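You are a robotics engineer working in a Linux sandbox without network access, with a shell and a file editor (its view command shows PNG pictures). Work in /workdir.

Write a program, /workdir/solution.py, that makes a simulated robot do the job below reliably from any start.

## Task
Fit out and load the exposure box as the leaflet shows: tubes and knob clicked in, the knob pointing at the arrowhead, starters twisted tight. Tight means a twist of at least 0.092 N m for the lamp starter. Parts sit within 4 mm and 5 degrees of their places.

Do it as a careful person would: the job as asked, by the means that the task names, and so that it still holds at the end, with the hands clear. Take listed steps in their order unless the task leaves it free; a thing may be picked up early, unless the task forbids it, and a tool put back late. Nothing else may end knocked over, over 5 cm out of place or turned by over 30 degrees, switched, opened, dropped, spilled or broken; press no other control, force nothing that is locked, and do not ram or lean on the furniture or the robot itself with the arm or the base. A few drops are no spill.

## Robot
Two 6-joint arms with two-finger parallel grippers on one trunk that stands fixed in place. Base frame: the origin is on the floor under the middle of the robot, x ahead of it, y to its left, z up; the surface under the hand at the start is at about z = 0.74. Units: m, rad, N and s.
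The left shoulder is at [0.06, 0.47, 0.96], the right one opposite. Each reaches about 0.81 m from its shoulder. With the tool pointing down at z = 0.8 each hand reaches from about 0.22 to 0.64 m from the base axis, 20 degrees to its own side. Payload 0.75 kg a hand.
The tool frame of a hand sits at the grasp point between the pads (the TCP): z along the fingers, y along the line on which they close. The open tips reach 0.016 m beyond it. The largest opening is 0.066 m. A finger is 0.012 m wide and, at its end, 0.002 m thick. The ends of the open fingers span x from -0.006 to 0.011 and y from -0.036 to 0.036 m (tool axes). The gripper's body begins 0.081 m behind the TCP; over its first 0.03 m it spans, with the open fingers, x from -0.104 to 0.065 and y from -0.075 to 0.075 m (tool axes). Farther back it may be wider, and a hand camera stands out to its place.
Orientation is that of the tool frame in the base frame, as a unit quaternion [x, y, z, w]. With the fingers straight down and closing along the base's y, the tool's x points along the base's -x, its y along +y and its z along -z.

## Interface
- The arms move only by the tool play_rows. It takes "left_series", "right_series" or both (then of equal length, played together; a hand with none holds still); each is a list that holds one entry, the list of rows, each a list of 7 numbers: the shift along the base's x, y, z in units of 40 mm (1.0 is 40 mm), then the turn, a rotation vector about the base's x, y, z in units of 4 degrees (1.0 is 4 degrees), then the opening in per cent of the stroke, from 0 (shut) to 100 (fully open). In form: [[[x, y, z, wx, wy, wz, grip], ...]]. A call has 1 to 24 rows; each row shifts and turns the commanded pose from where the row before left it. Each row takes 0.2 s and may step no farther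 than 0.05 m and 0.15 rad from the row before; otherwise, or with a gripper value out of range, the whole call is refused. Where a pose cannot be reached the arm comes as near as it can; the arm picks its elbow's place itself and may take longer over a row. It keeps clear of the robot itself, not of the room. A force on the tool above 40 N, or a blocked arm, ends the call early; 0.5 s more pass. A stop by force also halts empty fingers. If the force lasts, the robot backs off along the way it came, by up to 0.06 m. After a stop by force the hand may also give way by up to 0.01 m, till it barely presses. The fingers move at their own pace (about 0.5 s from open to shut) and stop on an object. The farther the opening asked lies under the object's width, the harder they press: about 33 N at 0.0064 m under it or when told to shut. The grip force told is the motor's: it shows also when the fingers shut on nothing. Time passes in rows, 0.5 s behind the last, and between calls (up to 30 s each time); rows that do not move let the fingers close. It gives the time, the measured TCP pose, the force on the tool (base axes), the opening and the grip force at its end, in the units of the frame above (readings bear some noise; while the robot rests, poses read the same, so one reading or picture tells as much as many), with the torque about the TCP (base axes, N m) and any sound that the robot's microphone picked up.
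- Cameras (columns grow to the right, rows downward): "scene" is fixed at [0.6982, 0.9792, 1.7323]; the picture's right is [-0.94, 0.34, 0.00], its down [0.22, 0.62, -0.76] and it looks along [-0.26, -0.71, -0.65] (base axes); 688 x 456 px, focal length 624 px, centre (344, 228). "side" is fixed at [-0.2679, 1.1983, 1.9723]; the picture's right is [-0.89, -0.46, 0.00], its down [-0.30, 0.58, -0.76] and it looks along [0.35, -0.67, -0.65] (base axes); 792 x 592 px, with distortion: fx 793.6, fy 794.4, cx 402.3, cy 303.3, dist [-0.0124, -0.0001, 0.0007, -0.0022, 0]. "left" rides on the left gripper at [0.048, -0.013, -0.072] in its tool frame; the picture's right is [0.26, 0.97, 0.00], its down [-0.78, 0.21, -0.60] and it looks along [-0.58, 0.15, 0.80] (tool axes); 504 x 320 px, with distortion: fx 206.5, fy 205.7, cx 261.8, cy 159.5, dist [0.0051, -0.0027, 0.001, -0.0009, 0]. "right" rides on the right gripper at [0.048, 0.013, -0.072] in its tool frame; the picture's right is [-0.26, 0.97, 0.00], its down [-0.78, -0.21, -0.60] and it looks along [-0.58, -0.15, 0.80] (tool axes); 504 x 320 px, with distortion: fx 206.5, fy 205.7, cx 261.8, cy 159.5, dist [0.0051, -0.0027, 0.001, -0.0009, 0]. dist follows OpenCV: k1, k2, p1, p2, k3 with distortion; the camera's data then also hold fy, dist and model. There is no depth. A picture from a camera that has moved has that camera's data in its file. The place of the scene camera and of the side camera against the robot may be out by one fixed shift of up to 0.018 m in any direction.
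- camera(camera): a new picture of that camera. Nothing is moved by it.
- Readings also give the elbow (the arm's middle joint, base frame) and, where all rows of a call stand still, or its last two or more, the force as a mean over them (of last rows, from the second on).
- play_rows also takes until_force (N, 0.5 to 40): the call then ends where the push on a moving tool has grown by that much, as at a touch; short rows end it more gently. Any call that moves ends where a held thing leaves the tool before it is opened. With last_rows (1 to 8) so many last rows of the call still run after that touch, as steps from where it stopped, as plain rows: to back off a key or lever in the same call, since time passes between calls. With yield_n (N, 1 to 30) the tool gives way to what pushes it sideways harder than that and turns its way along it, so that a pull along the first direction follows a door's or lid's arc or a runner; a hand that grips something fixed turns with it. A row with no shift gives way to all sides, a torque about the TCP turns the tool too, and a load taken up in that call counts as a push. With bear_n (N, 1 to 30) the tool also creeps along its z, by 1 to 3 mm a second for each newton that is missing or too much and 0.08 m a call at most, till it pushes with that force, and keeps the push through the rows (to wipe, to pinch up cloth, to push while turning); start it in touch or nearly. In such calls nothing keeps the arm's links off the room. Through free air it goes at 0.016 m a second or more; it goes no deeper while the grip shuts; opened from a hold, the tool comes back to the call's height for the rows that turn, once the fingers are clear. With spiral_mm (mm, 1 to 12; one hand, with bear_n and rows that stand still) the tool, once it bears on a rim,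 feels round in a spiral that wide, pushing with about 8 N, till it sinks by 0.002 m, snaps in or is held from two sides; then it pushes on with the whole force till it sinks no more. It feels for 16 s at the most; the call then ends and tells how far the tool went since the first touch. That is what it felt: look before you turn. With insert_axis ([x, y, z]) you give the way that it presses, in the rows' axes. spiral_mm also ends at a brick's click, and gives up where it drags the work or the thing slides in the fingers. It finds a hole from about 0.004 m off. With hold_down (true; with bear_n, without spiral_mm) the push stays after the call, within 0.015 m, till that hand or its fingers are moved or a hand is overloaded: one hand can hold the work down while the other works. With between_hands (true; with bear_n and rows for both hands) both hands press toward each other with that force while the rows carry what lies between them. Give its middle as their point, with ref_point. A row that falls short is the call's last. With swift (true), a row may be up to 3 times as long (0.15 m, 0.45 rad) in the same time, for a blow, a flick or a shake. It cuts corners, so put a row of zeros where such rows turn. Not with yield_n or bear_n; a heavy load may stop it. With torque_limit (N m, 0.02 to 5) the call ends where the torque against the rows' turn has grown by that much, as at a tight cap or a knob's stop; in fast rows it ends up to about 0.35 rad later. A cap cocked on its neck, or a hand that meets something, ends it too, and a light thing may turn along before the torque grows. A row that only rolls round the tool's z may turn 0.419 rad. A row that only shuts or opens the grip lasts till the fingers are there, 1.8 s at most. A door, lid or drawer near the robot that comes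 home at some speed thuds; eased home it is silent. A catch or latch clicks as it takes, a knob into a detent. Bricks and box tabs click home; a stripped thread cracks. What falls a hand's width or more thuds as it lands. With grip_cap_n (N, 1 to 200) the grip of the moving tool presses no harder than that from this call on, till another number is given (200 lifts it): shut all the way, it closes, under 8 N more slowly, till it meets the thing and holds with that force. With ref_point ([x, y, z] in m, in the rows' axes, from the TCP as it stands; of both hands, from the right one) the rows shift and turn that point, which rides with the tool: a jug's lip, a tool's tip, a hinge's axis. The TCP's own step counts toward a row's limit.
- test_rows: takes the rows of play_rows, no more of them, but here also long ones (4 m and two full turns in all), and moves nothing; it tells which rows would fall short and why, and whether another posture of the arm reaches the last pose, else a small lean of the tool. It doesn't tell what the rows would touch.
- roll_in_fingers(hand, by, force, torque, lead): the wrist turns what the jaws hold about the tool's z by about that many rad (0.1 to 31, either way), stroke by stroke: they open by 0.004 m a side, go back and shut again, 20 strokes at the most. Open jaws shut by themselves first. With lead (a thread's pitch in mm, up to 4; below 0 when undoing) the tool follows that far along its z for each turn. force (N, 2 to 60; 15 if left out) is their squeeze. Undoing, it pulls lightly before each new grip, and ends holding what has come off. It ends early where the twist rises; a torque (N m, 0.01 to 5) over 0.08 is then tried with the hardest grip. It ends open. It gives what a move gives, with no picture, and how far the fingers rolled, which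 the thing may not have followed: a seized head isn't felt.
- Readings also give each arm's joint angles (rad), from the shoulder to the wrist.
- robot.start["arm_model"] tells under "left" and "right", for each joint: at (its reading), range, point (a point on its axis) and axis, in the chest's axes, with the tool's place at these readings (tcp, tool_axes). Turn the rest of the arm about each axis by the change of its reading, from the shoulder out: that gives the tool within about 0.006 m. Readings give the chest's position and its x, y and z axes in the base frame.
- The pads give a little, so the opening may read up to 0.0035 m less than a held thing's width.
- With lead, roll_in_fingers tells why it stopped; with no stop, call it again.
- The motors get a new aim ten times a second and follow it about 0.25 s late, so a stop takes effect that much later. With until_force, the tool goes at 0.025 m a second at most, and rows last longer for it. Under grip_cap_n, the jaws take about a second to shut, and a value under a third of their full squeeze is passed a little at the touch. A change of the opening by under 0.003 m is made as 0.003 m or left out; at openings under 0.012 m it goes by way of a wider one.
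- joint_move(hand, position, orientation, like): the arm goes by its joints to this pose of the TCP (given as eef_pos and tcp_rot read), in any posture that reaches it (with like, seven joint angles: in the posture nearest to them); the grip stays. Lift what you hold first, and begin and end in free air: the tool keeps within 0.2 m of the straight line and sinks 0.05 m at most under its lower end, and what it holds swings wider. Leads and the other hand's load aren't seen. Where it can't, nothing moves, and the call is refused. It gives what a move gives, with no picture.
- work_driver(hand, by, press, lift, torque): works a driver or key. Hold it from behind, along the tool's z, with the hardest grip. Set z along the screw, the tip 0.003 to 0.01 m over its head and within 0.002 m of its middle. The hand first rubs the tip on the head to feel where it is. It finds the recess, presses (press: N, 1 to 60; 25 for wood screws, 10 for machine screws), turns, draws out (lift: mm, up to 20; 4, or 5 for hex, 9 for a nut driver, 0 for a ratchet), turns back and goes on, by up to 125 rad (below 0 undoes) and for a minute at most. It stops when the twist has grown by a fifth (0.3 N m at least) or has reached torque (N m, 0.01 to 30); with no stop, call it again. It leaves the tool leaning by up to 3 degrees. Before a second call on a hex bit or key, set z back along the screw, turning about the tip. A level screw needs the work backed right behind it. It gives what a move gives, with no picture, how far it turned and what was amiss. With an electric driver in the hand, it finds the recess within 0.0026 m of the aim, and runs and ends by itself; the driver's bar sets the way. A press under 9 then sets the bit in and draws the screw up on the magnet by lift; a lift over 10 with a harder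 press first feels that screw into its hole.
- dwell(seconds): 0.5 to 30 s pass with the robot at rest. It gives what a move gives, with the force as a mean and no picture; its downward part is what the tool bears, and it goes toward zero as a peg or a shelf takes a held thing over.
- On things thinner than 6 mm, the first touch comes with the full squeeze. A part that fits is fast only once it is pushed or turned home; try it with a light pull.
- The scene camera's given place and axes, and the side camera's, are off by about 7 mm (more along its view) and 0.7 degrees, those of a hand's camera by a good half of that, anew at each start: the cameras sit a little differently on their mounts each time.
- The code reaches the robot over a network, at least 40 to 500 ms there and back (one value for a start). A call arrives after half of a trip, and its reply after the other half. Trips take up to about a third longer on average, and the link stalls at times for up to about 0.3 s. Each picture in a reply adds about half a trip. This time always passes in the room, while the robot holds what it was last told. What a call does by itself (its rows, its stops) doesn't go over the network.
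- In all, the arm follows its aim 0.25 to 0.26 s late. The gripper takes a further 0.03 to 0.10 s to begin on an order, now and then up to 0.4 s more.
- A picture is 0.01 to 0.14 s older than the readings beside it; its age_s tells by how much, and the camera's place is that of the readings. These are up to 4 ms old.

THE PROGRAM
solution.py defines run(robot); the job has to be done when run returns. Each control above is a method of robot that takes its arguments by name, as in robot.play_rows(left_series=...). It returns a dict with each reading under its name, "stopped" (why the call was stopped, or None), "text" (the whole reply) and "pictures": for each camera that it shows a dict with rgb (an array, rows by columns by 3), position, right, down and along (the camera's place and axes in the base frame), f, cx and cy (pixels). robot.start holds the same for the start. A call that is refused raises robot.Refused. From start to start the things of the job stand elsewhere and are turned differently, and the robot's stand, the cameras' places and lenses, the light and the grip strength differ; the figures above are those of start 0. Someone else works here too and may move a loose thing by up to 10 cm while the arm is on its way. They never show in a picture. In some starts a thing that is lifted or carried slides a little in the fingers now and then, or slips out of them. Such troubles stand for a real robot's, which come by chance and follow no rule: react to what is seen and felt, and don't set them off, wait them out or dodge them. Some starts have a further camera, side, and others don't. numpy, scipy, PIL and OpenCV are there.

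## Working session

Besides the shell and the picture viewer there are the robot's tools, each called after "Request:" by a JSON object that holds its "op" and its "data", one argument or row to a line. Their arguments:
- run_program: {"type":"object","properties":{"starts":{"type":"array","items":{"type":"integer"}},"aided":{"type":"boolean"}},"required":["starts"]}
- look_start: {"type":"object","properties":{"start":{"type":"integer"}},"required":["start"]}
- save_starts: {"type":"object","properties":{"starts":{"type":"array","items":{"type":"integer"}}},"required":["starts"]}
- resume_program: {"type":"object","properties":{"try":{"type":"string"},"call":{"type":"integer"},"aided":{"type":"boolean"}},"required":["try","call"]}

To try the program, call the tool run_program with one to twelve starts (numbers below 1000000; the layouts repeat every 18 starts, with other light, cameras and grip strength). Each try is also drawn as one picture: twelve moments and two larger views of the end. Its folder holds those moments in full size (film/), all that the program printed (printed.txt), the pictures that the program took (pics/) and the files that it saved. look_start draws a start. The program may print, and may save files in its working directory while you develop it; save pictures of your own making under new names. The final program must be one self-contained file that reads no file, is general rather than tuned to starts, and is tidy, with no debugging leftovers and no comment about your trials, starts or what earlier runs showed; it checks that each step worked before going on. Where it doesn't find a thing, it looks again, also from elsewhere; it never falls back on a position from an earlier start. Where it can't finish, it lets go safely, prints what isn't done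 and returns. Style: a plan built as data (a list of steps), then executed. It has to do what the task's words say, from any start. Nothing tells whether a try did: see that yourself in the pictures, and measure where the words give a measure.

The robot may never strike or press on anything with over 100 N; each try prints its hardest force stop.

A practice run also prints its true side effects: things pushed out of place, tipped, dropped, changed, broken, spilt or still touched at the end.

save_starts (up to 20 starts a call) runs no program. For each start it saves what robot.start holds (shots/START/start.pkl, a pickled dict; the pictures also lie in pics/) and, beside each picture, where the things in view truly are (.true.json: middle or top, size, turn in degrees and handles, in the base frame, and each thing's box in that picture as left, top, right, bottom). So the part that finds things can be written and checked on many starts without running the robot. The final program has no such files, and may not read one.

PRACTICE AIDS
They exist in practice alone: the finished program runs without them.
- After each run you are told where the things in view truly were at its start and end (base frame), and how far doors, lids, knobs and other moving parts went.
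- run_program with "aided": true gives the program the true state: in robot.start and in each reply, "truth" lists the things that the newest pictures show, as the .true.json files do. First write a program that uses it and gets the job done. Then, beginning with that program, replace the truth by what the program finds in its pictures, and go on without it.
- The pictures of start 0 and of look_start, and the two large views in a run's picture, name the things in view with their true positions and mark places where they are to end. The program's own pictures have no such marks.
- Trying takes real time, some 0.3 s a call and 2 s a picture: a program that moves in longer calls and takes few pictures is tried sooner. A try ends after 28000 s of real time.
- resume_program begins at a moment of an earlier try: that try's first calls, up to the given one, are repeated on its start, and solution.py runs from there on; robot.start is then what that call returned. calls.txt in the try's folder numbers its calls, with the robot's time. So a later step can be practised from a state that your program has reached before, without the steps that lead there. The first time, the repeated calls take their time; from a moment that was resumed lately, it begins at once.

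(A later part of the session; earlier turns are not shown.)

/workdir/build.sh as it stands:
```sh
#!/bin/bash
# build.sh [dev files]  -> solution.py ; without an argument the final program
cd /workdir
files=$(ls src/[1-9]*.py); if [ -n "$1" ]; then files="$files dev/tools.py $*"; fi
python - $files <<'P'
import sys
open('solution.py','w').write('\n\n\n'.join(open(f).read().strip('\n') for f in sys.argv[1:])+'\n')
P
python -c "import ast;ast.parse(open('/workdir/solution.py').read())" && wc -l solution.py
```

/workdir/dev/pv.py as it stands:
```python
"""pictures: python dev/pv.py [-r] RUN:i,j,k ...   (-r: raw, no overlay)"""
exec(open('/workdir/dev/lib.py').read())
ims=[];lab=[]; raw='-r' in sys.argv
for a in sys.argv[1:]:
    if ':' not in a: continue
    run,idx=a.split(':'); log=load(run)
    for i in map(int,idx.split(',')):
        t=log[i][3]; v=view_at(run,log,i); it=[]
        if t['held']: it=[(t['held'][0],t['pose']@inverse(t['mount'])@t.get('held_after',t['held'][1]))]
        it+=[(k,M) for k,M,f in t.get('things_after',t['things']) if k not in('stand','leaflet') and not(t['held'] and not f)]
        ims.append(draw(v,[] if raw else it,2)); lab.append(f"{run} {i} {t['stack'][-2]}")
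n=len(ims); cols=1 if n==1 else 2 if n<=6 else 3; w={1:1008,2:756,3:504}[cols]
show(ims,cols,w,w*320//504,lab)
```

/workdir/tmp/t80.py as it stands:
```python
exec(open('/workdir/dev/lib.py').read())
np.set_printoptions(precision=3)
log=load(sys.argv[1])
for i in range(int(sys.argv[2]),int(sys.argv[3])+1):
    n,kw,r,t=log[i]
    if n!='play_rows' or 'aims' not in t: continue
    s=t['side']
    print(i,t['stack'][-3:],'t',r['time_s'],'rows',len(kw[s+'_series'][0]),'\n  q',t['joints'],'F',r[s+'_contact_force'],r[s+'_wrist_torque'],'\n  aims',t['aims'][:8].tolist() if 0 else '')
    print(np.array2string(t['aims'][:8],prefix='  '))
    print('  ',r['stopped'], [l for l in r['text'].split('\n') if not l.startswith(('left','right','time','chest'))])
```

```bash
cd /workdir && cp -r src tmp/src_024 && ./build.sh && cp solution.py tmp/solution_024.py && for s in 58 68 64; do python dev/tr.py 024_start$s | cut -c1-420; done
```

```text
1889 solution.py

1 t=4 cpu=0 survey: [74] leg ('right', 0, 16, 0, array([ 497., -269.,   13.]), array([270.,   5.,   9.]), False) 
75 t=192 cpu=28 tube 1: [87] leg ('left', 0, 16, 0, array([270.,   6.,   9.]), array([483.,  96.,  22.]), True) [106] misfit 0.6 -1.3 -1.8 | -0.6 0.1 -0.4 [106] leg ('right', 0, 16, 0, array([ 534., -271.,   13.]), array([270.,   5.,   9.]), False) 
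107 t=253 cpu=31 tube 2: [120] leg ('left', 0, 16, 0, array([270.,   6.,   9.]), array([441.,  97.,  22.]), True) [143] misfit 0.2 -0.4 -0.3 | 0.1 -0.1 0.2 [143] leg ('right', 0, 16, 0, array([ 570., -270.,   13.]), array([270.,   5.,   9.]), False) 
144 t=323 cpu=34 tube 3: [157] leg ('left', 0, 16, 0, array([271.,   5.,   9.]), array([399.,  97.,  22.]), True) [176] misfit 0.1 -0.4 -0.6 | -0.1 -0.1 0.1 [176] leg ('right', 21, 21, 12, array([ 424., -148.,   10.]), array([ 440., -190.,   10.]), False) 
177 t=389 cpu=38 starter 1: [190] leg ('right', 8, 21, 45, array([ 440., -189.,   10.]), array([ 450., -310.,   18.]), False) [207] leg ('right', 1, 21, 12, array([ 451., -311.,   18.]), array([495., -46.,  40.]), True) [241] misfit 0.3 -0.1 -1.6 | 0.2 0.3 -0.1 [241] leg ('right', 20, 21, 0, array([ 400., -212.,   11.]), array([ 400., -220.,   10.]), False) 
242 t=518 cpu=45 starter 2: [254] leg ('right', 8, 21, 45, array([ 400., -219.,   10.]), array([ 450., -310.,   18.]), False) [271] leg ('right', 0, 21, 0, array([ 450., -309.,   18.]), array([450., -45.,  40.]), True) [299] misfit -0.0 0.0 -1.6 | 0.5 -0.2 -0.0 [299] leg ('right', 9, 21, 34, array([ 428., -275.,   11.]), array([ 480., -340.,   18.]), False) 
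300 t=630 cpu=53 starter 3: [315] leg ('right', 0, 21, 0, array([ 481., -341.,   18.]), array([405., -45.,  40.]), True) [347] misfit -0.0 -0.0 -1.6 | 0.6 -0.2 -0.0 [347] leg ('right', 7, 30, 0, array([ 333., -454.,    0.]), array([382., -86.,  35.]), True) 
348 t=715 cpu=55 knob: [367] misfit -0.5 0.1 -0.7 | -0.3 -0.6 0.6 [367] leg ('left', 14, 10, 0, array([603., 398.,  -0.]), array([441.,  97.,  46.]), True) 
368 t=751 cpu=55 glass: [396] misfit -1.4 0.5 -0.7 | -0.3 -0.5 0.1 [396] leg ('left', 0, 18, 0, array([347., 361.,   0.]), array([441.,  97.,  51.]), True) 
397 t=806 cpu=57 screen: [418] misfit -1.4 -1.2 -1.1 | -0.2 -0.1 0.5 [418] leg ('right', 0, 14, 0, array([ 313., -198.,   -0.]), array([270.,   5.,   0.]), False) 
419 t=845 cpu=58 pad: [433] leg ('left', 0, 14, 0, array([271.,   6.,   0.]), array([439.,  95.,  52.]), True) [460] misfit -0.8 -0.9 1.6 | 1.3 -0.3 -0.0 [460] leg ('right', 0, 44, 0, array([ 334., -337.,    1.]), array([270., -25.,   0.]), False) 
461 t=918 cpu=59 weight 1: [474] leg ('left', 0, 44, 0, array([271., -24.,   0.]), array([438., 136.,  75.]), True) [494] misfit 0.6 0.2 0.0 | 0.0 -0.1 -0.0 [494] leg ('right', 2, 44, 12, array([ 433., -363.,    1.]), array([438.,  52.,  74.]), True) 
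495 t=985 cpu=61 weight 2: [505] SETBACK the weight has slid too far in the fingers [515] box 440.4 47.6 [517] leg ('right', 2, 44, 12, array([ 434., -363.,    0.]), array([438.,  52.,  74.]), True) [553] misfit 1.0 -0.1 1.6 | -0.2 -0.6 -0.9 

1 t=4 cpu=0 survey: [86] leg ('right', 0, 16, 0, array([ 548., -261.,   13.]), array([280.,   5.,   9.]), False) 
87 t=210 cpu=30 tube 1: [100] leg ('left', 0, 16, 0, array([280.,   4.,   9.]), array([527., 105.,  22.]), True) [119] misfit 0.1 -0.1 -0.9 | -0.3 0.0 0.2 [119] leg ('right', 0, 16, 10, array([ 584., -264.,   13.]), array([280.,   5.,   9.]), False) 
120 t=267 cpu=33 tube 2: [134] leg ('left', 0, 16, 0, array([280.,   5.,   9.]), array([485., 105.,  22.]), True) [155] misfit -0.0 -0.0 -0.0 | 0.1 0.0 0.2 [155] leg ('right', 0, 16, 10, array([ 620., -266.,   13.]), array([280.,   5.,   9.]), False) 
156 t=331 cpu=36 tube 3: [169] leg ('left', 0, 16, 0, array([281.,   6.,   9.]), array([443., 104.,  22.]), True) [191] misfit 0.0 -0.5 -0.4 | 0.2 0.0 -0.1 [191] leg ('right', 13, 21, 0, array([ 519., -146.,   11.]), array([280.,   5.,  10.]), False) 
192 t=395 cpu=40 starter 1: [208] leg ('left', 8, 21, 45, array([281.,   9.,  10.]), array([360.,   5.,  18.]), False) [223] leg ('right', 3, 21, 24, array([362.,   6.,  18.]), array([542., -37.,  40.]), True) [271] misfit 0.1 0.3 -1.1 | 0.1 -0.1 0.0 [271] leg ('right', 14, 21, 12, array([ 601., -161.,   10.]), array([280.,   5.,  10.]), False) 
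272 t=540 cpu=47 starter 2: [285] leg ('left', 8, 21, 45, array([280.,   6.,  10.]), array([360.,   5.,  18.]), False) [301] leg ('right', 1, 21, 12, array([362.,   3.,  18.]), array([497., -37.,  40.]), True) [332] misfit 0.3 -0.1 -1.4 | 0.0 0.3 -0.0 [332] leg ('right', 0, 21, 0, array([ 498., -244.,   17.]), array([452., -38.,  40.]), True) 
333 t=652 cpu=53 starter 3: [365] misfit 0.0 0.1 -1.3 | 0.5 -0.1 -0.0 [365] leg ('right', 7, 30, 0, array([ 486., -408.,    0.]), array([429., -79.,  35.]), True) 
366 t=704 cpu=54 knob: [383] misfit -0.6 0.2 -0.7 | -0.2 -0.6 0.8 [383] leg ('left', 14, 10, 1, array([597., 471.,  -1.]), array([485., 105.,  46.]), True) 
384 t=734 cpu=55 glass: [408] misfit 0.1 0.1 -0.6 | 1.4 -2.3 0.8 [408] leg ('left', 0, 18, 0, array([395., 362.,  -0.]), array([485., 105.,  51.]), True) 
409 t=779 cpu=56 screen: [431] misfit 0.0 -0.3 -1.9 | -0.1 -0.1 0.2 [431] leg ('right', 0, 14, 0, array([ 378., -210.,   -0.]), array([310.,   5.,   0.]), False) 
432 t=820 cpu=57 pad: [446] leg ('left', 0, 14, 0, array([311.,   6.,   0.]), array([485., 104.,  51.]), True) [470] misfit -0.6 -0.3 0.4 | 0.8 -0.4 -0.1 [470] leg ('right', 0, 44, 0, array([ 554., -372.,    0.]), array([290.,   5.,   0.]), False) 
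471 t=885 cpu=59 weight 1: [484] leg ('left', 0, 44, 0, array([290.,   5.,   0.]), array([484., 146.,  73.]), True) [492] SETBACK the weight slipped from the fingers [492] STOP stopped in row 5 (left hand): the held t [496] box 483.5 53.5 [498] leg ('left', 0, 44, 0, array([291.,  17.,  -0.]), array([482., 144.,  73.]), True) [516] misfit 0.7 -0.3 0.1 | -0.4 -0.0 -0.0 [516] leg ('right', 0, 44, 0, array([ 308., -356.
517 t=974 cpu=62 weight 2: [530] leg ('left', 0, 44, 0, array([290.,   7.,   0.]), array([483.,  60.,  72.]), True) [538] SETBACK the weight slipped from the fingers [538] STOP stopped in row 5 (left hand): the held t [542] box 483.5 53.5 [544] leg ('left', 0, 44, 0, array([291.,   5.,   0.]), array([483.,  60.,  72.]), True) [567] misfit 0.9 -0.5 3.4 | 0.0 -0.3 -0.9 

1 t=4 cpu=0 survey: [74] leg ('right', 0, 16, 0, array([ 479., -249.,    9.]), array([260.,  50.,   9.]), False) 
75 t=196 cpu=29 tube 1: [87] leg ('left', 0, 16, 0, array([261.,  56.,   9.]), array([479., 102.,  22.]), True) [90] leg ('right', 0, 16, 20, array([ 637., -232.,   11.]), array([260.,  50.,   9.]), False) [105] leg ('left', 0, 16, 0, array([259.,  50.,   9.]), array([479., 102.,  22.]), True) [125] misfit 0.5 -1.2 -1.3 | -0.3 0.0 -0.2 [125] leg ('right', 0, 16, 20, array([ 673., -224.,   11.]), array([260.,  50.,   
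126 t=304 cpu=34 tube 2: [143] leg ('left', 0, 16, 0, array([261.,  52.,   9.]), array([437., 102.,  22.]), True) [169] misfit 0.0 0.1 0.4 | 0.1 -0.1 0.1 
170 t=384 cpu=35 tube 3: [173] leg ('left', 0, 16, 0, array([260., 146.,   9.]), array([395., 101.,  22.]), True) [176] leg ('left', 0, 16, 0, array([253., 151.,   9.]), array([395., 101.,  22.]), True) [205] STOP stopped in row 3 (left hand): the held t [207] misfit 0.8 -3.1 7.3 | -0.4 -0.7 -1.1 [207] SETBACK the tube is not fast [211] box 437.7 52.6 [213] leg ('left', 0, 16, 10, array([397., 106.,  29.]), array([39
235 t=499 cpu=39 starter 1: [265] misfit 0.2 -0.1 -1.1 | -0.2 0.1 0.1 [265] leg ('right', 0, 21, 0, array([ 410., -176.,   17.]), array([448., -40.,  40.]), True) 
266 t=556 cpu=40 starter 2: [299] misfit -0.2 -0.1 -1.7 | 0.3 0.1 -0.0 [299] leg ('right', 9, 21, 34, array([ 388., -321.,   11.]), array([ 420., -265.,   18.]), False) 
300 t=615 cpu=44 starter 3: [313] leg ('right', 0, 21, 0, array([ 423., -264.,   18.]), array([403., -41.,  40.]), True) [357] misfit 0.1 0.1 -1.2 | -0.2 0.4 0.0 [357] leg ('right', 0, 30, 0, array([ 278., -343.,   -0.]), array([381., -82.,  35.]), True) 
358 t=719 cpu=46 knob: [382] misfit 0.5 -0.3 -1.2 | -0.3 -0.2 1.2 [382] leg ('left', 14, 10, 1, array([559., 469.,   0.]), array([437., 102.,  46.]), True) 
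383 t=758 cpu=47 glass: [406] misfit -0.0 -0.9 2.1 | 0.6 -1.0 0.2 [406] leg ('left', 0, 18, 0, array([335., 391.,  -0.]), array([437., 102.,  51.]), True) 
407 t=805 cpu=48 screen: [426] misfit 1.2 -1.7 -1.3 | -0.3 -0.0 0.2 [426] leg ('right', 2, 14, 12, array([ 300., -227.,   -0.]), array([270.,  95.,   0.]), False) 
427 t=847 cpu=49 pad: [442] leg ('left', 0, 14, 0, array([269.,  99.,   0.]), array([438., 100.,  52.]), True) [467] misfit -1.1 0.2 1.2 | -0.8 -0.0 -0.3 [467] leg ('left', 0, 44, 0, array([288., -19.,  -0.]), array([437., 142.,  73.]), True) 
468 t=927 cpu=51 weight 1: [487] misfit -0.2 -1.2 1.3 | 0.0 0.0 0.0 [487] leg ('right', 4, 44, 24, array([ 327., -408.,    1.]), array([438.,  59.,  75.]), True) 
488 t=964 cpu=52 weight 2: [508] misfit 0.8 0.3 1.3 | 0.8 -0.7 0.1 
```

View /workdir/runs/024_start68/film.png

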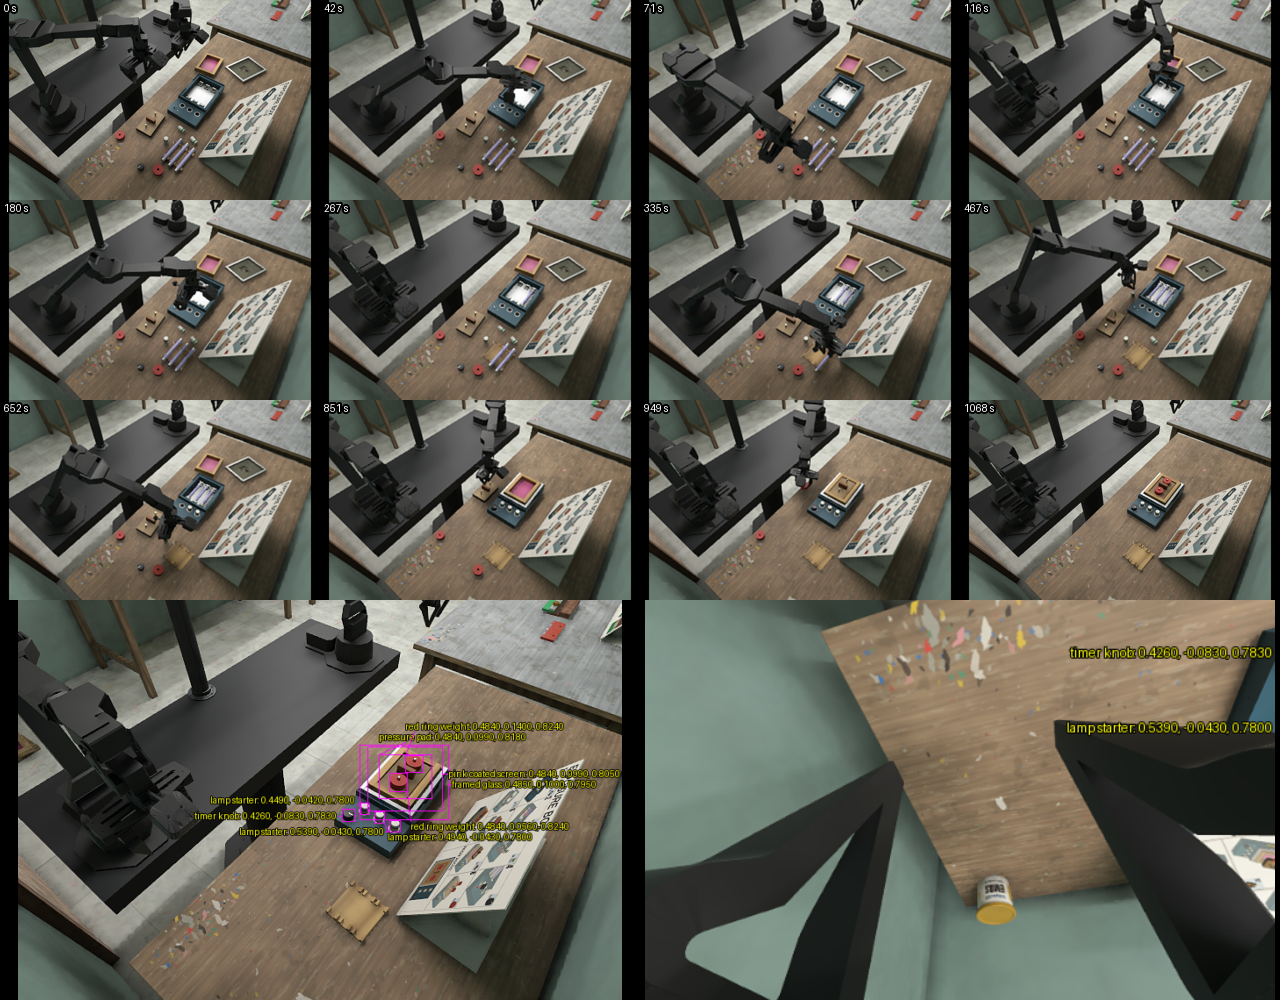

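```bash
cd /workdir && python dev/tr.py 024_start68 484 498 | cut -c1-230; python dev/tr.py 024_start68 533 540 | cut -c1-230; echo; python dev/tr.py 024_start64 186 234 | cut -c1-230; echo; python dev/tr.py 024_start58 495 553 | cut -c1-230
```

```text
484 r let_go>glide (291.4,7.2,67.9) err(0.5,0.4,-0.9) F(-1,0,-6) g60.5 leg ('left', 0, 44, 0, ([290.,   5.,   0.]), ([484., 146.,  73.]), True)
485 r make_way>travel (325.0,-470.3,315.6) err(-0.1,-3.7,-0.1)
486 l fetch>travel (290.7,-0.2,69.8) err(-0.6,-2.5,-0.2)
487 l fetch
488 l close_on>glide (290.3,0.8,43.5) err(0.2,-1.0,-0.7) F(1,-3,4) g60.3
489 l close_on>glide (290.3,2.9,20.1) err(0.2,1.1,-0.2) F(0,-3,3) g60.3
490 l fetch>close_on>grip (290.3,2.9,20.1) F(-4,8,5) g41.3
491 l lift_out>glide (290.1,2.3,44.3) err(-0.2,-0.5,-0.8) F(-2,3,-9) g41.0 held(288.9,4.2,24.5) true(289.1,3.1,25.0) 0
492 l lower_into>travel (285.6,14.0,150.4) err(-198.9,-129.6,6.6) STOP stopped in row 5 (left hand): the held thing left the tool;  SETBACK the weight slipped from the fingers
493 l clear_hands>grip (286.3,14.4,150.4) F(1,-2,0) g30.1
494 l clear_hands>glide (287.8,13.1,198.3) err(1.6,-1.3,7.8) F(-0,2,-6) g30.1
495 l look>travel (489.5,77.3,243.4) err(-1.2,-2.2,1.5)
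496 l take_stock>look box 483.5 53.5
497 l look>travel (303.7,30.6,288.3) err(-1.4,1.6,1.5)
498 l take_stock>look leg ('left', 0, 44, 0, ([291.,  17.,  -0.]), ([482., 144.,  73.]), True)
533 l fetch
534 l close_on>glide (291.8,3.5,44.5) err(0.5,-0.2,0.6) F(2,-4,4) g60.2
535 l close_on>glide (290.7,4.0,18.8) err(-0.6,0.2,-1.2) F(1,-0,3) g60.2
536 l fetch>close_on>grip (290.6,3.5,18.3) F(-1,2,6) g42.7
537 l lift_out>glide (289.9,3.2,41.4) err(-0.7,-0.4,-1.9) F(-1,1,-8) g42.7 held(288.3,5.6,23.1) true(289.0,5.1,23.0) 0
538 l lower_into>travel (288.3,9.8,120.1) err(-194.3,-52.4,-21.3) STOP stopped in row 5 (left hand): the held thing left the tool;  SETBACK the weight slipped from the fingers
539 l clear_hands>grip (288.6,9.6,120.4) F(-1,3,-0) g30.1
540 l clear_hands>glide (290.1,6.2,168.6) err(1.5,-3.4,8.3) F(-0,1,-5) g30.1

186 l settle>nudge (395.9,98.8,54.7) err(-1.1,0.6,0.2) F(0,-1,-2) g14.5 held(394.3,101.7,45.4) true(394.2,111.2,45.0) 69
187 l settle>nudge (396.7,98.8,54.6) err(-0.3,0.6,0.0) F(-4,5,0) g14.5 held(395.1,101.7,45.3) true(395.2,110.2,45.0) 69
188 l sinks_in>glide (398.3,96.7,45.8) err(1.2,-1.6,2.5) F(2,-4,5) g14.5 held(396.7,99.4,36.5) true(396.2,108.2,36.0) 70
189 l sinks_in>glide (398.2,96.2,39.6) err(1.1,-2.1,3.3) F(-1,0,11) g14.5 held(396.6,98.9,30.3) true(396.2,108.2,31.0) 70
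190 l push_till_click>glide (399.1,95.4,39.5) err(1.4,-1.9,8.1) push14 F(-6,6,21) g14.5 held(397.5,98.1,30.1) true(396.3,107.2,31.0) 70
191 l push_till_click>glide (399.1,95.4,39.5) err(1.0,-1.5,8.1) push21 F(-11,9,27) g14.5 held(397.5,98.1,30.1) true(396.3,107.2,31.0) 70
192 l push_till_click>glide (399.4,95.4,39.6) err(1.3,-1.4,8.2) push26 F(-8,5,31) g14.5 held(397.9,98.1,30.2) true(397.3,107.2,31.0) 70
193 l push_till_click>glide (398.9,95.9,37.5) err(0.6,-0.9,6.2) push30 F(-7,5,33) g14.5 held(397.4,98.7,28.2) true(397.3,107.2,31.0) 69
194 l relax>glide (398.7,94.8,38.1) err(-0.1,-1.1,0.5) F(-4,2,0) g14.5 held(397.2,97.6,28.7) true(397.3,107.2,31.0) 69
195 l click_in>let_go>grip (399.3,94.5,38.0) F(-1,1,0) g22.5 held(397.8,97.2,28.7) true(396.3,106.2,31.0) 79
196 l let_go>glide (399.6,93.6,86.8) err(0.3,-0.9,-1.3) F(-1,2,-7) g22.5
197 l click_in>grip (400.5,92.6,90.5) F(-3,4,-5) g6.9
198 l settle>glide (399.8,97.3,56.5) err(1.8,-1.1,0.7) F(3,-4,3) g6.9
199 l settle>nudge (398.7,98.3,56.6) err(0.6,-0.2,-0.1) F(2,-2,-2) g6.9
200 l click_in>glide (400.2,97.2,54.3) err(2.2,-1.2,6.5) F(5,-4,11) g7.1
201 l push_till_click>glide (400.0,97.1,53.6) err(0.9,-0.7,7.8) push14 F(1,1,22) g7.8
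202 l push_till_click>glide (400.5,96.7,54.8) err(1.5,-1.1,9.0) push21 F(2,-5,29) g8.3
203 l push_till_click>glide (400.5,96.7,54.8) err(1.3,-0.9,9.0) push26 F(2,-3,36) g8.0
204 l push_till_click>glide (399.5,96.8,53.8) err(0.2,-0.8,8.0) push30 F(-8,6,34) g7.6
205 l relax>glide (400.7,96.0,56.4) err(1.2,-0.8,2.6) F(-3,2,-1) g6.9 STOP stopped in row 3 (left hand): the held thing left the tool; 
206 l click_in>glide (403.1,93.3,114.9) err(2.4,-2.7,8.5) F(-2,1,-6) g6.9
207 l misfit seen(-0.2,-0.5,0.3) misfit 0.8 -3.1 7.3 | -0.4 -0.7 -1.1 SETBACK the tube is not fast
208 l clear_hands>grip (403.0,92.8,115.9) F(2,-2,-5) g29.9
209 l clear_hands>glide (403.0,91.9,157.8) err(-0.0,-1.0,1.9) F(-2,2,-7) g29.9
210 l look>travel (418.2,38.6,243.9) err(2.6,2.1,1.7)
211 l take_stock>look box 437.7 52.6
212 l look>travel (379.8,76.2,175.4) err(-0.3,-0.2,0.2)
213 l take_stock>look leg ('left', 0, 16, 10, ([397., 106.,  29.]), ([395., 101.,  22.]), True)
214 l fetch>travel (398.5,100.7,90.2) err(-0.5,-1.4,0.1)
215 l fetch
216 l close_on>glide (398.5,102.1,65.6) err(-0.1,0.6,0.5) F(-10,12,2) g26.9
217 l close_on>glide (400.2,101.5,41.0) err(1.6,0.1,-0.2) F(-6,7,3) g26.9
218 l fetch>close_on>grip (399.7,100.6,39.7) F(-9,9,3) g14.5
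219 l resists_pull>glide (401.6,98.6,48.5) err(1.8,-2.0,-0.2) F(7,-8,-4) g14.5 held(400.0,103.5,39.2) true(399.3,101.2,39.0) 60
220 l lift_out>glide (400.6,101.0,63.1) err(0.9,0.4,-1.6) F(12,-13,-5) g14.5 held(399.0,105.8,53.7) true(398.3,103.2,54.0) 60
221 l lower_into>travel (396.7,95.9,70.0) err(-0.3,-1.3,-0.7)
222 l lower_into>glide (396.6,96.4,53.4) err(-0.4,-0.8,-1.2) F(-2,3,2) g14.5 held(394.9,100.4,43.8) true(394.3,98.2,43.0) 59
223 l lower_into>look_in_hand seen(0.7,-0.4,0.7) inhand(-0.8,0.1,-0.7)(0.0,1.7,0.9) est-true(0.8,1.4,1.4) tilt59.0
224 l settle>glide (398.0,97.8,54.0) err(0.4,-0.0,0.2) F(13,-13,-4) g14.5 held(396.5,100.7,44.9) true(395.3,99.2,44.0) 59
225 l sinks_in>glide (396.5,99.4,42.5) err(-1.1,1.7,-1.3) F(-8,6,2) g14.5 held(394.9,102.4,33.4) true(394.3,101.2,33.0) 59
226 l sinks_in>glide (395.7,100.3,36.7) err(-1.9,2.5,-0.1) F(-11,10,4) g14.5 held(394.0,103.4,27.6) true(394.3,102.2,28.0) 59
227 l sinks_in>glide (398.6,99.2,34.3) err(1.0,1.4,2.5) F(1,-2,4) g14.5 held(397.0,102.1,25.2) true(396.3,100.2,25.0) 60
228 l push_till_click>glide (397.8,99.3,31.7) err(-0.3,0.8,-0.1) push14 F(-3,3,11) g14.5 held(396.2,102.3,22.6) true(395.3,101.2,22.0) 60
229 l push_till_click>glide (397.4,99.3,31.3) err(-0.3,0.7,-0.5) push21 F(6,-6,19) g14.5 held(395.9,102.3,22.2) true(395.3,101.2,22.0) 60
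230 l push_till_click>glide (397.5,99.3,31.8) err(0.0,0.8,-0.1) push26 F(-2,1,20) g14.5 held(396.0,102.3,22.6) true(395.3,101.2,22.0) 60 heard: snap
231 l relax>glide (397.1,99.7,31.8) err(-0.4,0.4,0.1) F(2,-2,-4) g14.5 held(395.6,102.7,22.7) true(395.3,101.2,22.0) 60
232 l click_in>let_go>grip (397.3,99.5,32.3) F(-0,0,-2) g22.5 held(395.8,102.5,23.2) true(395.3,101.2,22.0) 60
233 l let_go>glide (396.0,99.2,83.9) err(-1.3,-0.3,1.5) F(-3,2,-6) g22.5
234 l misfit seen(-0.6,0.1,-0.3) misfit 0.1 -0.4 -0.2 | 0.1 0.0 0.1 leg ('right', 1, 21, 12, ([ 533., -194.,   17.]), ([493., -40.,  40.]), True)

495 l make_way>travel (326.7,469.8,317.4) err(-1.5,0.0,-0.1)
496 r fetch>travel (440.1,-360.2,66.7) err(2.0,1.4,-3.3)
497 r fetch
498 r close_on>glide (438.9,-360.7,43.8) err(0.8,0.9,-0.5) F(3,2,5) g60.5
499 r close_on>glide (437.4,-362.1,19.7) err(-0.7,-0.5,-0.6) F(3,1,4) g60.5
500 r fetch>close_on>grip (437.0,-362.2,19.3) F(0,-1,8) g42.2
501 r lift_out>glide (436.4,-362.8,43.4) err(-0.6,-0.6,-0.9) F(2,1,-9) g42.2 held(432.9,-363.8,25.2) true(434.2,-363.4,24.0) 0
503 r lower_into>travel (433.4,46.7,148.5) err(-2.6,0.1,6.1)
504 r lower_into>glide (435.2,46.6,128.4) err(-2.2,-1.8,1.5) F(-12,-15,-2) g40.3 held(436.3,50.4,110.3) true(435.4,46.6,108.0) 2
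505 r lower_into>look_in_hand seen(0.5,1.2,0.4) inhand(-3.0,-0.1,-0.1)(0.0,0.5,0.0) est-true(0.1,1.0,1.7) tilt2.0 SETBACK the weight has slid too far in the fingers
506 r lift_out>glide (434.2,44.4,149.7) err(-0.8,-1.8,-3.6) F(-11,-13,-4) g40.3 held(434.5,45.4,131.0) true(433.4,44.6,131.0) 2
507 r set_down>travel (435.0,-363.4,46.0) err(1.1,-0.8,-3.8)
508 r put_aside>set_down>look_in_hand inhand(-0.2,-0.1,-0.0)(0.0,-0.1,0.0) est-true(-0.9,-0.2,1.3) tilt2.0
509 r set_down>glide (433.5,-362.8,27.8) err(-0.3,-0.2,-0.1) F(-10,-3,1) g40.3 held(433.4,-362.9,9.0) true(434.2,-362.4,7.0) 0
510 r set_down>glide (434.1,-362.7,20.4) err(0.4,-0.0,2.5) F(-10,-3,8) g40.3 held(433.9,-362.8,1.6) true(435.2,-362.4,0.0) 0
511 r relax>glide (434.2,-363.0,20.4) err(0.1,-0.3,-0.0) F(-3,-2,-3) g40.3 held(434.0,-363.2,1.6) true(435.2,-362.4,0.0) 0
512 r set_down>let_go>grip (434.5,-362.6,20.3) F(3,1,-2) g60.3 held(434.3,-362.7,1.5) true(435.2,-362.4,0.0) 0
513 r let_go>glide (433.7,-363.0,69.4) err(-0.8,-0.4,-0.9) F(-2,-0,-6) g60.3
514 r look>travel (434.7,-13.6,242.0) err(-3.1,2.2,5.3)
515 r take_stock>look box 440.4 47.6
516 r look>travel (442.9,-386.6,157.0) err(3.2,-0.8,-3.2)
517 r take_stock>look leg ('right', 2, 44, 12, ([ 434., -363.,    0.]), ([438.,  52.,  74.]), True)
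518 r fetch>travel (440.6,-362.3,69.1) err(2.1,-0.9,-0.1)
519 r fetch
520 r close_on>glide (437.0,-362.2,42.7) err(-1.3,0.5,-1.4) F(1,1,4) g60.3
521 r settle>nudge (438.3,-362.7,42.4) err(0.1,-0.0,-0.0) F(-3,-1,0) g60.3
522 r close_on>glide (437.8,-362.1,19.3) err(-0.4,0.5,-0.8) F(-9,-3,4) g60.3
523 r fetch>close_on>grip (439.3,-362.0,19.5) F(-10,-2,3) g40.2
524 r lift_out>glide (438.8,-362.0,43.9) err(-0.5,0.0,-0.6) F(2,1,-8) g40.2 held(433.0,-363.5,25.3) true(436.2,-363.4,24.0) 0
526 r lower_into>travel (433.7,46.4,149.4) err(-2.5,1.2,6.3)
527 r lower_into>glide (434.7,43.5,127.0) err(-2.1,-2.6,-0.3) F(-15,-18,-3) g40.2 held(436.4,49.6,108.5) true(436.4,47.6,109.0) 1
528 r lower_into>look_in_hand seen(-0.1,1.1,-0.4) inhand(-1.0,-0.1,-0.6)(0.0,0.1,0.0) est-true(-0.4,0.9,-0.2) tilt1.0
529 r settle>glide (436.6,46.2,125.1) err(-0.5,-1.8,-0.4) F(-12,-18,-3) g40.2 held(438.0,51.3,107.0) true(437.4,50.6,107.0) 1
530 r settle>nudge (437.5,46.7,114.7) err(0.4,-1.0,-10.9) F(15,17,-4) g40.2 held(438.8,51.8,96.5) true(437.5,51.6,96.0) 1
531 r settle>glide (436.0,47.9,133.3) err(-1.2,-0.1,7.8) F(-6,-9,-1) g40.2 held(437.5,53.0,115.2) true(437.5,52.6,115.0) 1
532 r settle>nudge (436.6,46.9,127.4) err(-0.3,-1.0,-6.0) F(1,2,-4) g40.2 held(438.1,51.9,109.2) true(437.5,51.6,108.0) 1
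533 r settle>glide (434.5,47.4,139.1) err(-1.9,0.4,6.0) F(-6,-7,-2) g40.2 held(435.9,52.4,121.0) true(435.5,51.6,121.0) 1
534 r settle>nudge (436.9,46.6,129.5) err(0.0,-1.3,-10.0) F(-0,-0,-6) g40.2 held(438.4,51.6,111.3) true(437.5,51.6,111.0) 1
535 r sinks_in>glide (437.0,46.9,116.1) err(-0.2,-1.2,0.5) F(0,0,-0) g40.2 held(438.4,51.8,97.9) true(437.5,51.6,97.0) 1
536 r sinks_in>glide (438.0,48.1,118.5) err(0.8,0.1,10.0) F(4,4,-1) g40.2 held(439.5,53.2,100.4) true(438.5,52.6,99.0) 1
537 r sinks_in>glide (435.9,46.0,112.7) err(-2.1,-2.2,-5.8) push9 F(-7,-9,-2) g40.2 held(437.2,50.6,94.4) true(437.4,50.6,95.0) 0
538 r lower_into>glide (436.9,47.5,134.8) err(-0.2,0.5,7.8) F(1,1,-8) g40.2 held(438.2,52.7,116.6) true(437.5,52.6,116.0) 1
539 r lower_into>look_in_hand seen(-1.3,0.3,-0.2) inhand(0.0,0.0,-0.0)(0.0,0.0,0.0) est-true(0.8,0.1,0.7) tilt1.0
540 r settle>glide (437.1,48.1,127.9) err(1.1,0.9,2.1) F(7,9,-6) g40.2 held(438.7,53.1,109.7) true(438.5,51.6,108.0) 1
541 r settle>nudge (435.7,46.4,126.5) err(-0.2,-1.0,-1.1) F(-2,-4,-5) g40.2 held(437.2,51.1,108.3) true(437.4,50.6,108.0) 1
542 r settle>nudge (436.0,47.3,123.7) err(0.0,-0.0,-3.0) F(-2,-5,-5) g40.2 held(437.5,52.1,105.5) true(437.5,51.6,105.0) 1
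543 r settle>glide (434.6,48.2,130.1) err(-1.3,0.9,2.2) F(11,15,-5) g40.2 held(436.1,53.2,111.9) true(436.5,52.6,111.0) 1
544 r settle>nudge (435.5,46.1,127.9) err(-0.3,-1.2,-2.0) F(-4,-5,-6) g40.2 held(437.1,50.9,109.7) true(437.4,50.6,109.0) 1
545 r settle>nudge (437.0,50.4,144.0) err(1.1,3.3,15.8) F(-8,-9,-2) g40.2 held(438.8,55.8,126.0) true(438.5,54.6,126.0) 3
546 r sinks_in>glide (435.8,45.7,104.6) err(-0.1,-1.6,-11.2) F(-10,-14,-1) g40.2 held(437.1,50.3,86.3) true(436.4,50.6,87.0) 0
547 r sinks_in>glide (434.7,46.8,98.8) err(-1.2,-0.5,-10.0) F(15,19,-6) g40.2 held(436.1,51.5,80.5) true(436.5,51.6,81.0) 0
548 r sinks_in>glide (437.9,47.8,92.9) err(1.9,0.5,2.7) F(14,20,1) g40.2 held(439.5,52.8,74.8) true(438.5,52.6,75.0) 1
549 r relax>glide (437.9,47.8,94.8) err(0.0,0.0,1.9) F(-11,-13,-3) g40.2 held(439.5,52.8,76.6) true(439.5,52.6,77.0) 1
550 r lay_in>let_go>grip (439.2,48.6,99.2) F(-11,-14,-1) g52.2 held(440.9,53.7,81.1) true(440.5,52.6,74.0) 0
551 r let_go>glide (437.7,45.7,148.7) err(0.4,-0.4,0.1) F(8,11,-2) g52.2
552 r look>travel (427.3,30.4,208.4) err(-0.0,-2.2,-7.4)
553 r misfit>look seen(1.2,1.7,-0.3) misfit 1.0 -0.1 1.6 | -0.2 -0.6 -0.9
```

```bash
cd /workdir && python dev/tr.py 024_start64 170 186 | cut -c1-230; python tmp/t80.py 024_start58 526 548 | cut -c1-200; python dev/pv.py 024_start64:172,175,178,185
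```

```text
170 l look>travel (423.9,105.9,188.7) err(-1.5,0.7,0.7)
171 l choose>look_for>look
172 l look>travel (433.7,128.2,188.7) err(-1.0,-1.3,2.2)
173 l choose>look_for>look leg ('left', 0, 16, 0, ([260., 146.,   9.]), ([395., 101.,  22.]), True)
175 l fetch>travel (258.0,145.2,66.7) err(1.1,-0.9,-2.9)
176 l fetch leg ('left', 0, 16, 0, ([253., 151.,   9.]), ([395., 101.,  22.]), True)
177 l fetch>travel (249.5,151.9,68.5) err(-0.4,0.7,-1.3)
178 l fetch
179 l close_on>glide (248.0,151.0,43.9) err(-0.7,0.7,1.0) F(1,-3,4) g28.5
180 l close_on>glide (248.3,151.2,17.7) err(-0.4,0.9,-1.1) F(-4,7,4) g28.5
181 l fetch>close_on>grip (248.8,150.3,17.7) F(-4,7,4) g14.5
182 l lift_out>glide (248.4,151.4,41.4) err(-0.5,1.1,-1.3) F(-0,1,-8) g14.5 held(251.2,151.1,31.6) true(260.9,147.1,32.0) 78
183 l lower_into>travel (397.8,97.6,73.1) err(0.7,-0.8,2.4)
184 l lower_into>glide (397.1,97.2,54.5) err(0.1,-1.1,-0.2) F(1,-1,3) g14.5 held(395.5,100.1,44.8) true(395.2,109.2,45.0) 70
185 l lower_into>look_in_hand seen(0.1,-0.1,0.0) inhand(-0.1,0.0,-0.4)(-0.0,-0.0,-0.3) est-true(0.3,-9.2,1.2) tilt70.0
186 l settle>nudge (395.9,98.8,54.7) err(-1.1,0.6,0.2) F(0,-1,-2) g14.5 held(394.3,101.7,45.4) true(394.2,111.2,45.0) 69
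526 ['travel', 'drive', 'command'] t 1048.6 rows 4 
  q [0.909 1.037 0.461 0.138 1.408 2.723] F [-6.0, -9.1, -1.0] [-0.24, 0.11, 0.05] 
  aims 
[[ 0.269  0.506  1.719  0.047  1.084 -0.009]
   [ 0.269  0.462  1.718  0.047  1.128 -0.009]
   [ 0.269  0.4    1.717  0.047  1.191 -0.009]
   [ 0.269  0.337  1.717  0.048  1.254 -0.009]
   [ 0.269  0.274  1.716  0.048  1.317 -0.009]
   [ 0.269  0.212  1.716  0.048  1.38  -0.009]
   [ 0.269  0.15   1.715  0.048  1.443 -0.009]
   [ 0.284  0.129  1.677  0.051  1.487  0.052]]
   None []
527 ['glide', 'drive', 'command'] t 1050.1 rows 3 
  q [0.908 1.07  0.466 0.129 1.398 2.723] F [-15.2, -17.9, -3.3] [0.14, -0.12, -0.04] 
  aims 
[[0.906 1.061 0.385 0.136 1.431 2.729]
   [0.905 1.113 0.315 0.132 1.464 2.733]
   [0.905 1.113 0.315 0.132 1.464 2.733]]
   None []
529 ['glide', 'drive', 'command'] t 1051.9 rows 2 
  q [0.908 1.117 0.379 0.129 1.438 2.728] F [-12.1, -18.0, -2.9] [0.21, -0.1, 0.01] 
  aims 
[[0.913 1.191 0.164 0.124 1.538 2.751]
   [0.913 1.191 0.164 0.124 1.538 2.751]]
   None []
530 ['nudge', 'drive', 'command'] t 1053.1 rows 2 
  q [0.906 1.133 0.382 0.134 1.422 2.737] F [14.9, 17.2, -3.8] [-0.1, 0.15, 0.03] 
  aims 
[[0.908 1.075 0.36  0.139 1.423 2.74 ]
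   [0.908 1.075 0.36  0.139 1.423 2.74 ]]
   None []
531 ['glide', 'drive', 'command'] t 1054.4 rows 2 
  q [0.913 1.129 0.328 0.12  1.471 2.742] F [-5.5, -8.7, -1.1] [0.13, -0.05, -0.01] 
  aims 
[[0.913 1.191 0.164 0.124 1.538 2.751]
   [0.913 1.191 0.164 0.124 1.538 2.751]]
   None []
532 ['nudge', 'drive', 'command'] t 1055.6 rows 2 
  q [0.913 1.129 0.347 0.115 1.457 2.742] F [0.9, 1.6, -4.5] [0.11, 0.02, 0.03] 
  aims 
[[0.913 1.087 0.309 0.117 1.46  2.747]
   [0.913 1.087 0.309 0.117 1.46  2.747]]
   None []
533 ['glide', 'drive', 'command'] t 1056.8 rows 2 
  q [0.913 1.141 0.284 0.124 1.508 2.745] F [-6.5, -7.4, -2.4] [0.16, -0.16, -0.01] 
  aims 
[[0.909 1.178 0.164 0.13  1.551 2.752]
   [0.909 1.178 0.164 0.13  1.551 2.752]]
   None []
534 ['nudge', 'drive', 'command'] t 1058.1 rows 2 
  q [0.911 1.141 0.316 0.119 1.478 2.745] F [-0.3, -0.1, -6.4] [0.2, -0.06, -0.03] 
  aims 
[[0.913 1.099 0.265 0.117 1.491 2.75 ]
   [0.913 1.099 0.265 0.117 1.491 2.75 ]]
   None []
535 ['glide', 'drive', 'command'] t 1060.0 rows 5 
  q [0.911 1.148 0.346 0.12  1.447 2.737] F [0.5, 0.3, -0.5] [-0.17, 0.03, 0.0] 
  aims 
[[0.911 1.126 0.312 0.127 1.463 2.741]
   [0.911 1.13  0.316 0.128 1.456 2.74 ]
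   [0.911 1.134 0.319 0.129 1.449 2.738]
   [0.911 1.139 0.321 0.13  1.443 2.737]
   [0.911 1.139 0.321 0.13  1.443 2.737]]
   None []
536 ['glide', 'drive', 'command'] t 1061.4 rows 3 
  q [0.911 1.148 0.339 0.12  1.445 2.737] F [4.0, 4.0, -1.4] [-0.28, 0.15, 0.01] 
  aims 
[[0.911 1.106 0.35  0.129 1.425 2.737]
   [0.911 1.106 0.362 0.131 1.411 2.737]
   [0.911 1.106 0.362 0.131 1.411 2.737]]
   None []
537 ['glide', 'drive', 'command'] t 1062.6 rows 2 
  q [0.913 1.178 0.295 0.115 1.482 2.738] F [-7.4, -9.3, -1.9] [0.28, -0.1, -0.03] 
  aims 
[[0.911 1.143 0.336 0.119 1.445 2.737]
   [0.911 1.143 0.336 0.119 1.445 2.737]]
   None []
538 ['glide', 'drive', 'command'] t 1064.3 rows 4 
  q [0.908 1.176 0.229 0.131 1.527 2.733] F [1.3, 0.8, -8.2] [0.21, -0.1, -0.03] 
  aims 
[[0.909 1.105 0.257 0.129 1.492 2.732]
   [0.906 1.103 0.239 0.136 1.503 2.731]
   [0.906 1.103 0.239 0.136 1.503 2.731]]
   None []
540 ['glide', 'drive', 'command'] t 1066.1 rows 2 
  q [0.915 1.169 0.265 0.11  1.499 2.759] F [7.0, 9.0, -5.8] [-0.14, 0.22, 0.06] 
  aims 
[[0.916 1.075 0.318 0.116 1.461 2.759]
   [0.916 1.075 0.318 0.116 1.461 2.759]]
   None []
541 ['nudge', 'drive', 'command'] t 1067.4 rows 2 
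  q [0.915 1.161 0.284 0.11  1.499 2.759] F [-2.5, -4.3, -5.2] [0.15, -0.15, 0.01] 
  aims 
[[0.915 1.127 0.246 0.118 1.507 2.759]
   [0.915 1.127 0.246 0.118 1.507 2.759]]
   None []
542 ['nudge', 'drive', 'command'] t 1068.6 rows 2 
  q [0.915 1.159 0.298 0.112 1.484 2.754] F [-2.4, -4.7, -5.2] [0.1, -0.17, -0.05] 
  aims 
[[0.915 1.119 0.265 0.118 1.487 2.755]
   [0.915 1.119 0.265 0.118 1.487 2.755]]
   None []
543 ['glide', 'drive', 'command'] t 1069.9 rows 2 
  q [0.915 1.141 0.314 0.12  1.48  2.759] F [10.9, 15.1, -4.6] [-0.21, 0.1, 0.03] 
  aims 
[[0.912 1.081 0.299 0.122 1.474 2.76 ]
   [0.912 1.081 0.299 0.122 1.474 2.76 ]]
   None []
544 ['nudge', 'drive', 'command'] t 1071.1 rows 2 
  q [0.915 1.129 0.344 0.11  1.466 2.752] F [-4.0, -5.0, -6.1] [0.22, -0.09, -0.06] 
  aims 
[[0.915 1.099 0.295 0.113 1.477 2.754]
   [0.915 1.099 0.295 0.113 1.477 2.754]]
   None []
545 ['nudge', 'drive', 'command'] t 1072.4 rows 2 
  q [0.915 1.129 0.295 0.117 1.484 2.761] F [-8.2, -9.3, -1.7] [0.12, -0.18, 0.02] 
  aims 
[[0.915 1.087 0.325 0.118 1.453 2.759]
   [0.915 1.087 0.325 0.118 1.453 2.759]]
   None []
546 ['glide', 'drive', 'command'] t 1075.2 rows 9 
  q [0.913 1.166 0.346 0.115 1.445 2.749] F [-10.2, -14.0, -1.1] [0.18, -0.13, -0.04] 
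  aims 
[[0.915 1.059 0.305 0.121 1.465 2.756]
   [0.915 1.056 0.321 0.121 1.455 2.755]
   [0.915 1.055 0.334 0.121 1.446 2.754]
   [0.915 1.055 0.346 0.121 1.438 2.752]
   [0.915 1.055 0.356 0.121 1.431 2.751]
   [0.915 1.105 0.365 0.121 1.425 2.75 ]
   [0.915 1.107 0.372 0.117 1.419 2.749]
   [0.915 1.109 0.379 0.117 1.414 2.749]]
   None []
547 ['glide', 'drive', 'command'] t 1076.6 rows 3 
  q [0.915 1.152 0.394 0.117 1.407 2.751] F [14.8, 18.6, -5.5] [-0.23, 0.09, 0.01] 
  aims 
[[0.913 1.077 0.377 0.118 1.411 2.749]
   [0.916 1.057 0.41  0.123 1.387 2.749]
   [0.916 1.057 0.41  0.123 1.387 2.749]]
   None []
548 ['glide', 'drive', 'command'] t 1078.2 rows 4 
  q [0.913 1.134 0.452 0.115 1.347 2.747] F [13.5, 19.5, 1.1] [-0.29, 0.19, -0.01] 
  aims 
[[0.915 1.075 0.416 0.121 1.374 2.746]
   [0.915 1.067 0.443 0.121 1.35  2.744]
   [0.915 1.06  0.467 0.121 1.328 2.742]
   [0.915 1.06  0.467 0.121 1.328 2.742]]
   None []Traceback (most recent call last):
  File "/workdir/dev/pv.py", line 8, in <module>
    t=log[i][3]; v=view_at(run,log,i); it=[]
                   ~~~~~~~^^^^^^^^^^^
  File "<string>", line 85, in view_at
  File "<string>", line 17, in picture
KeyError: 'left'
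```

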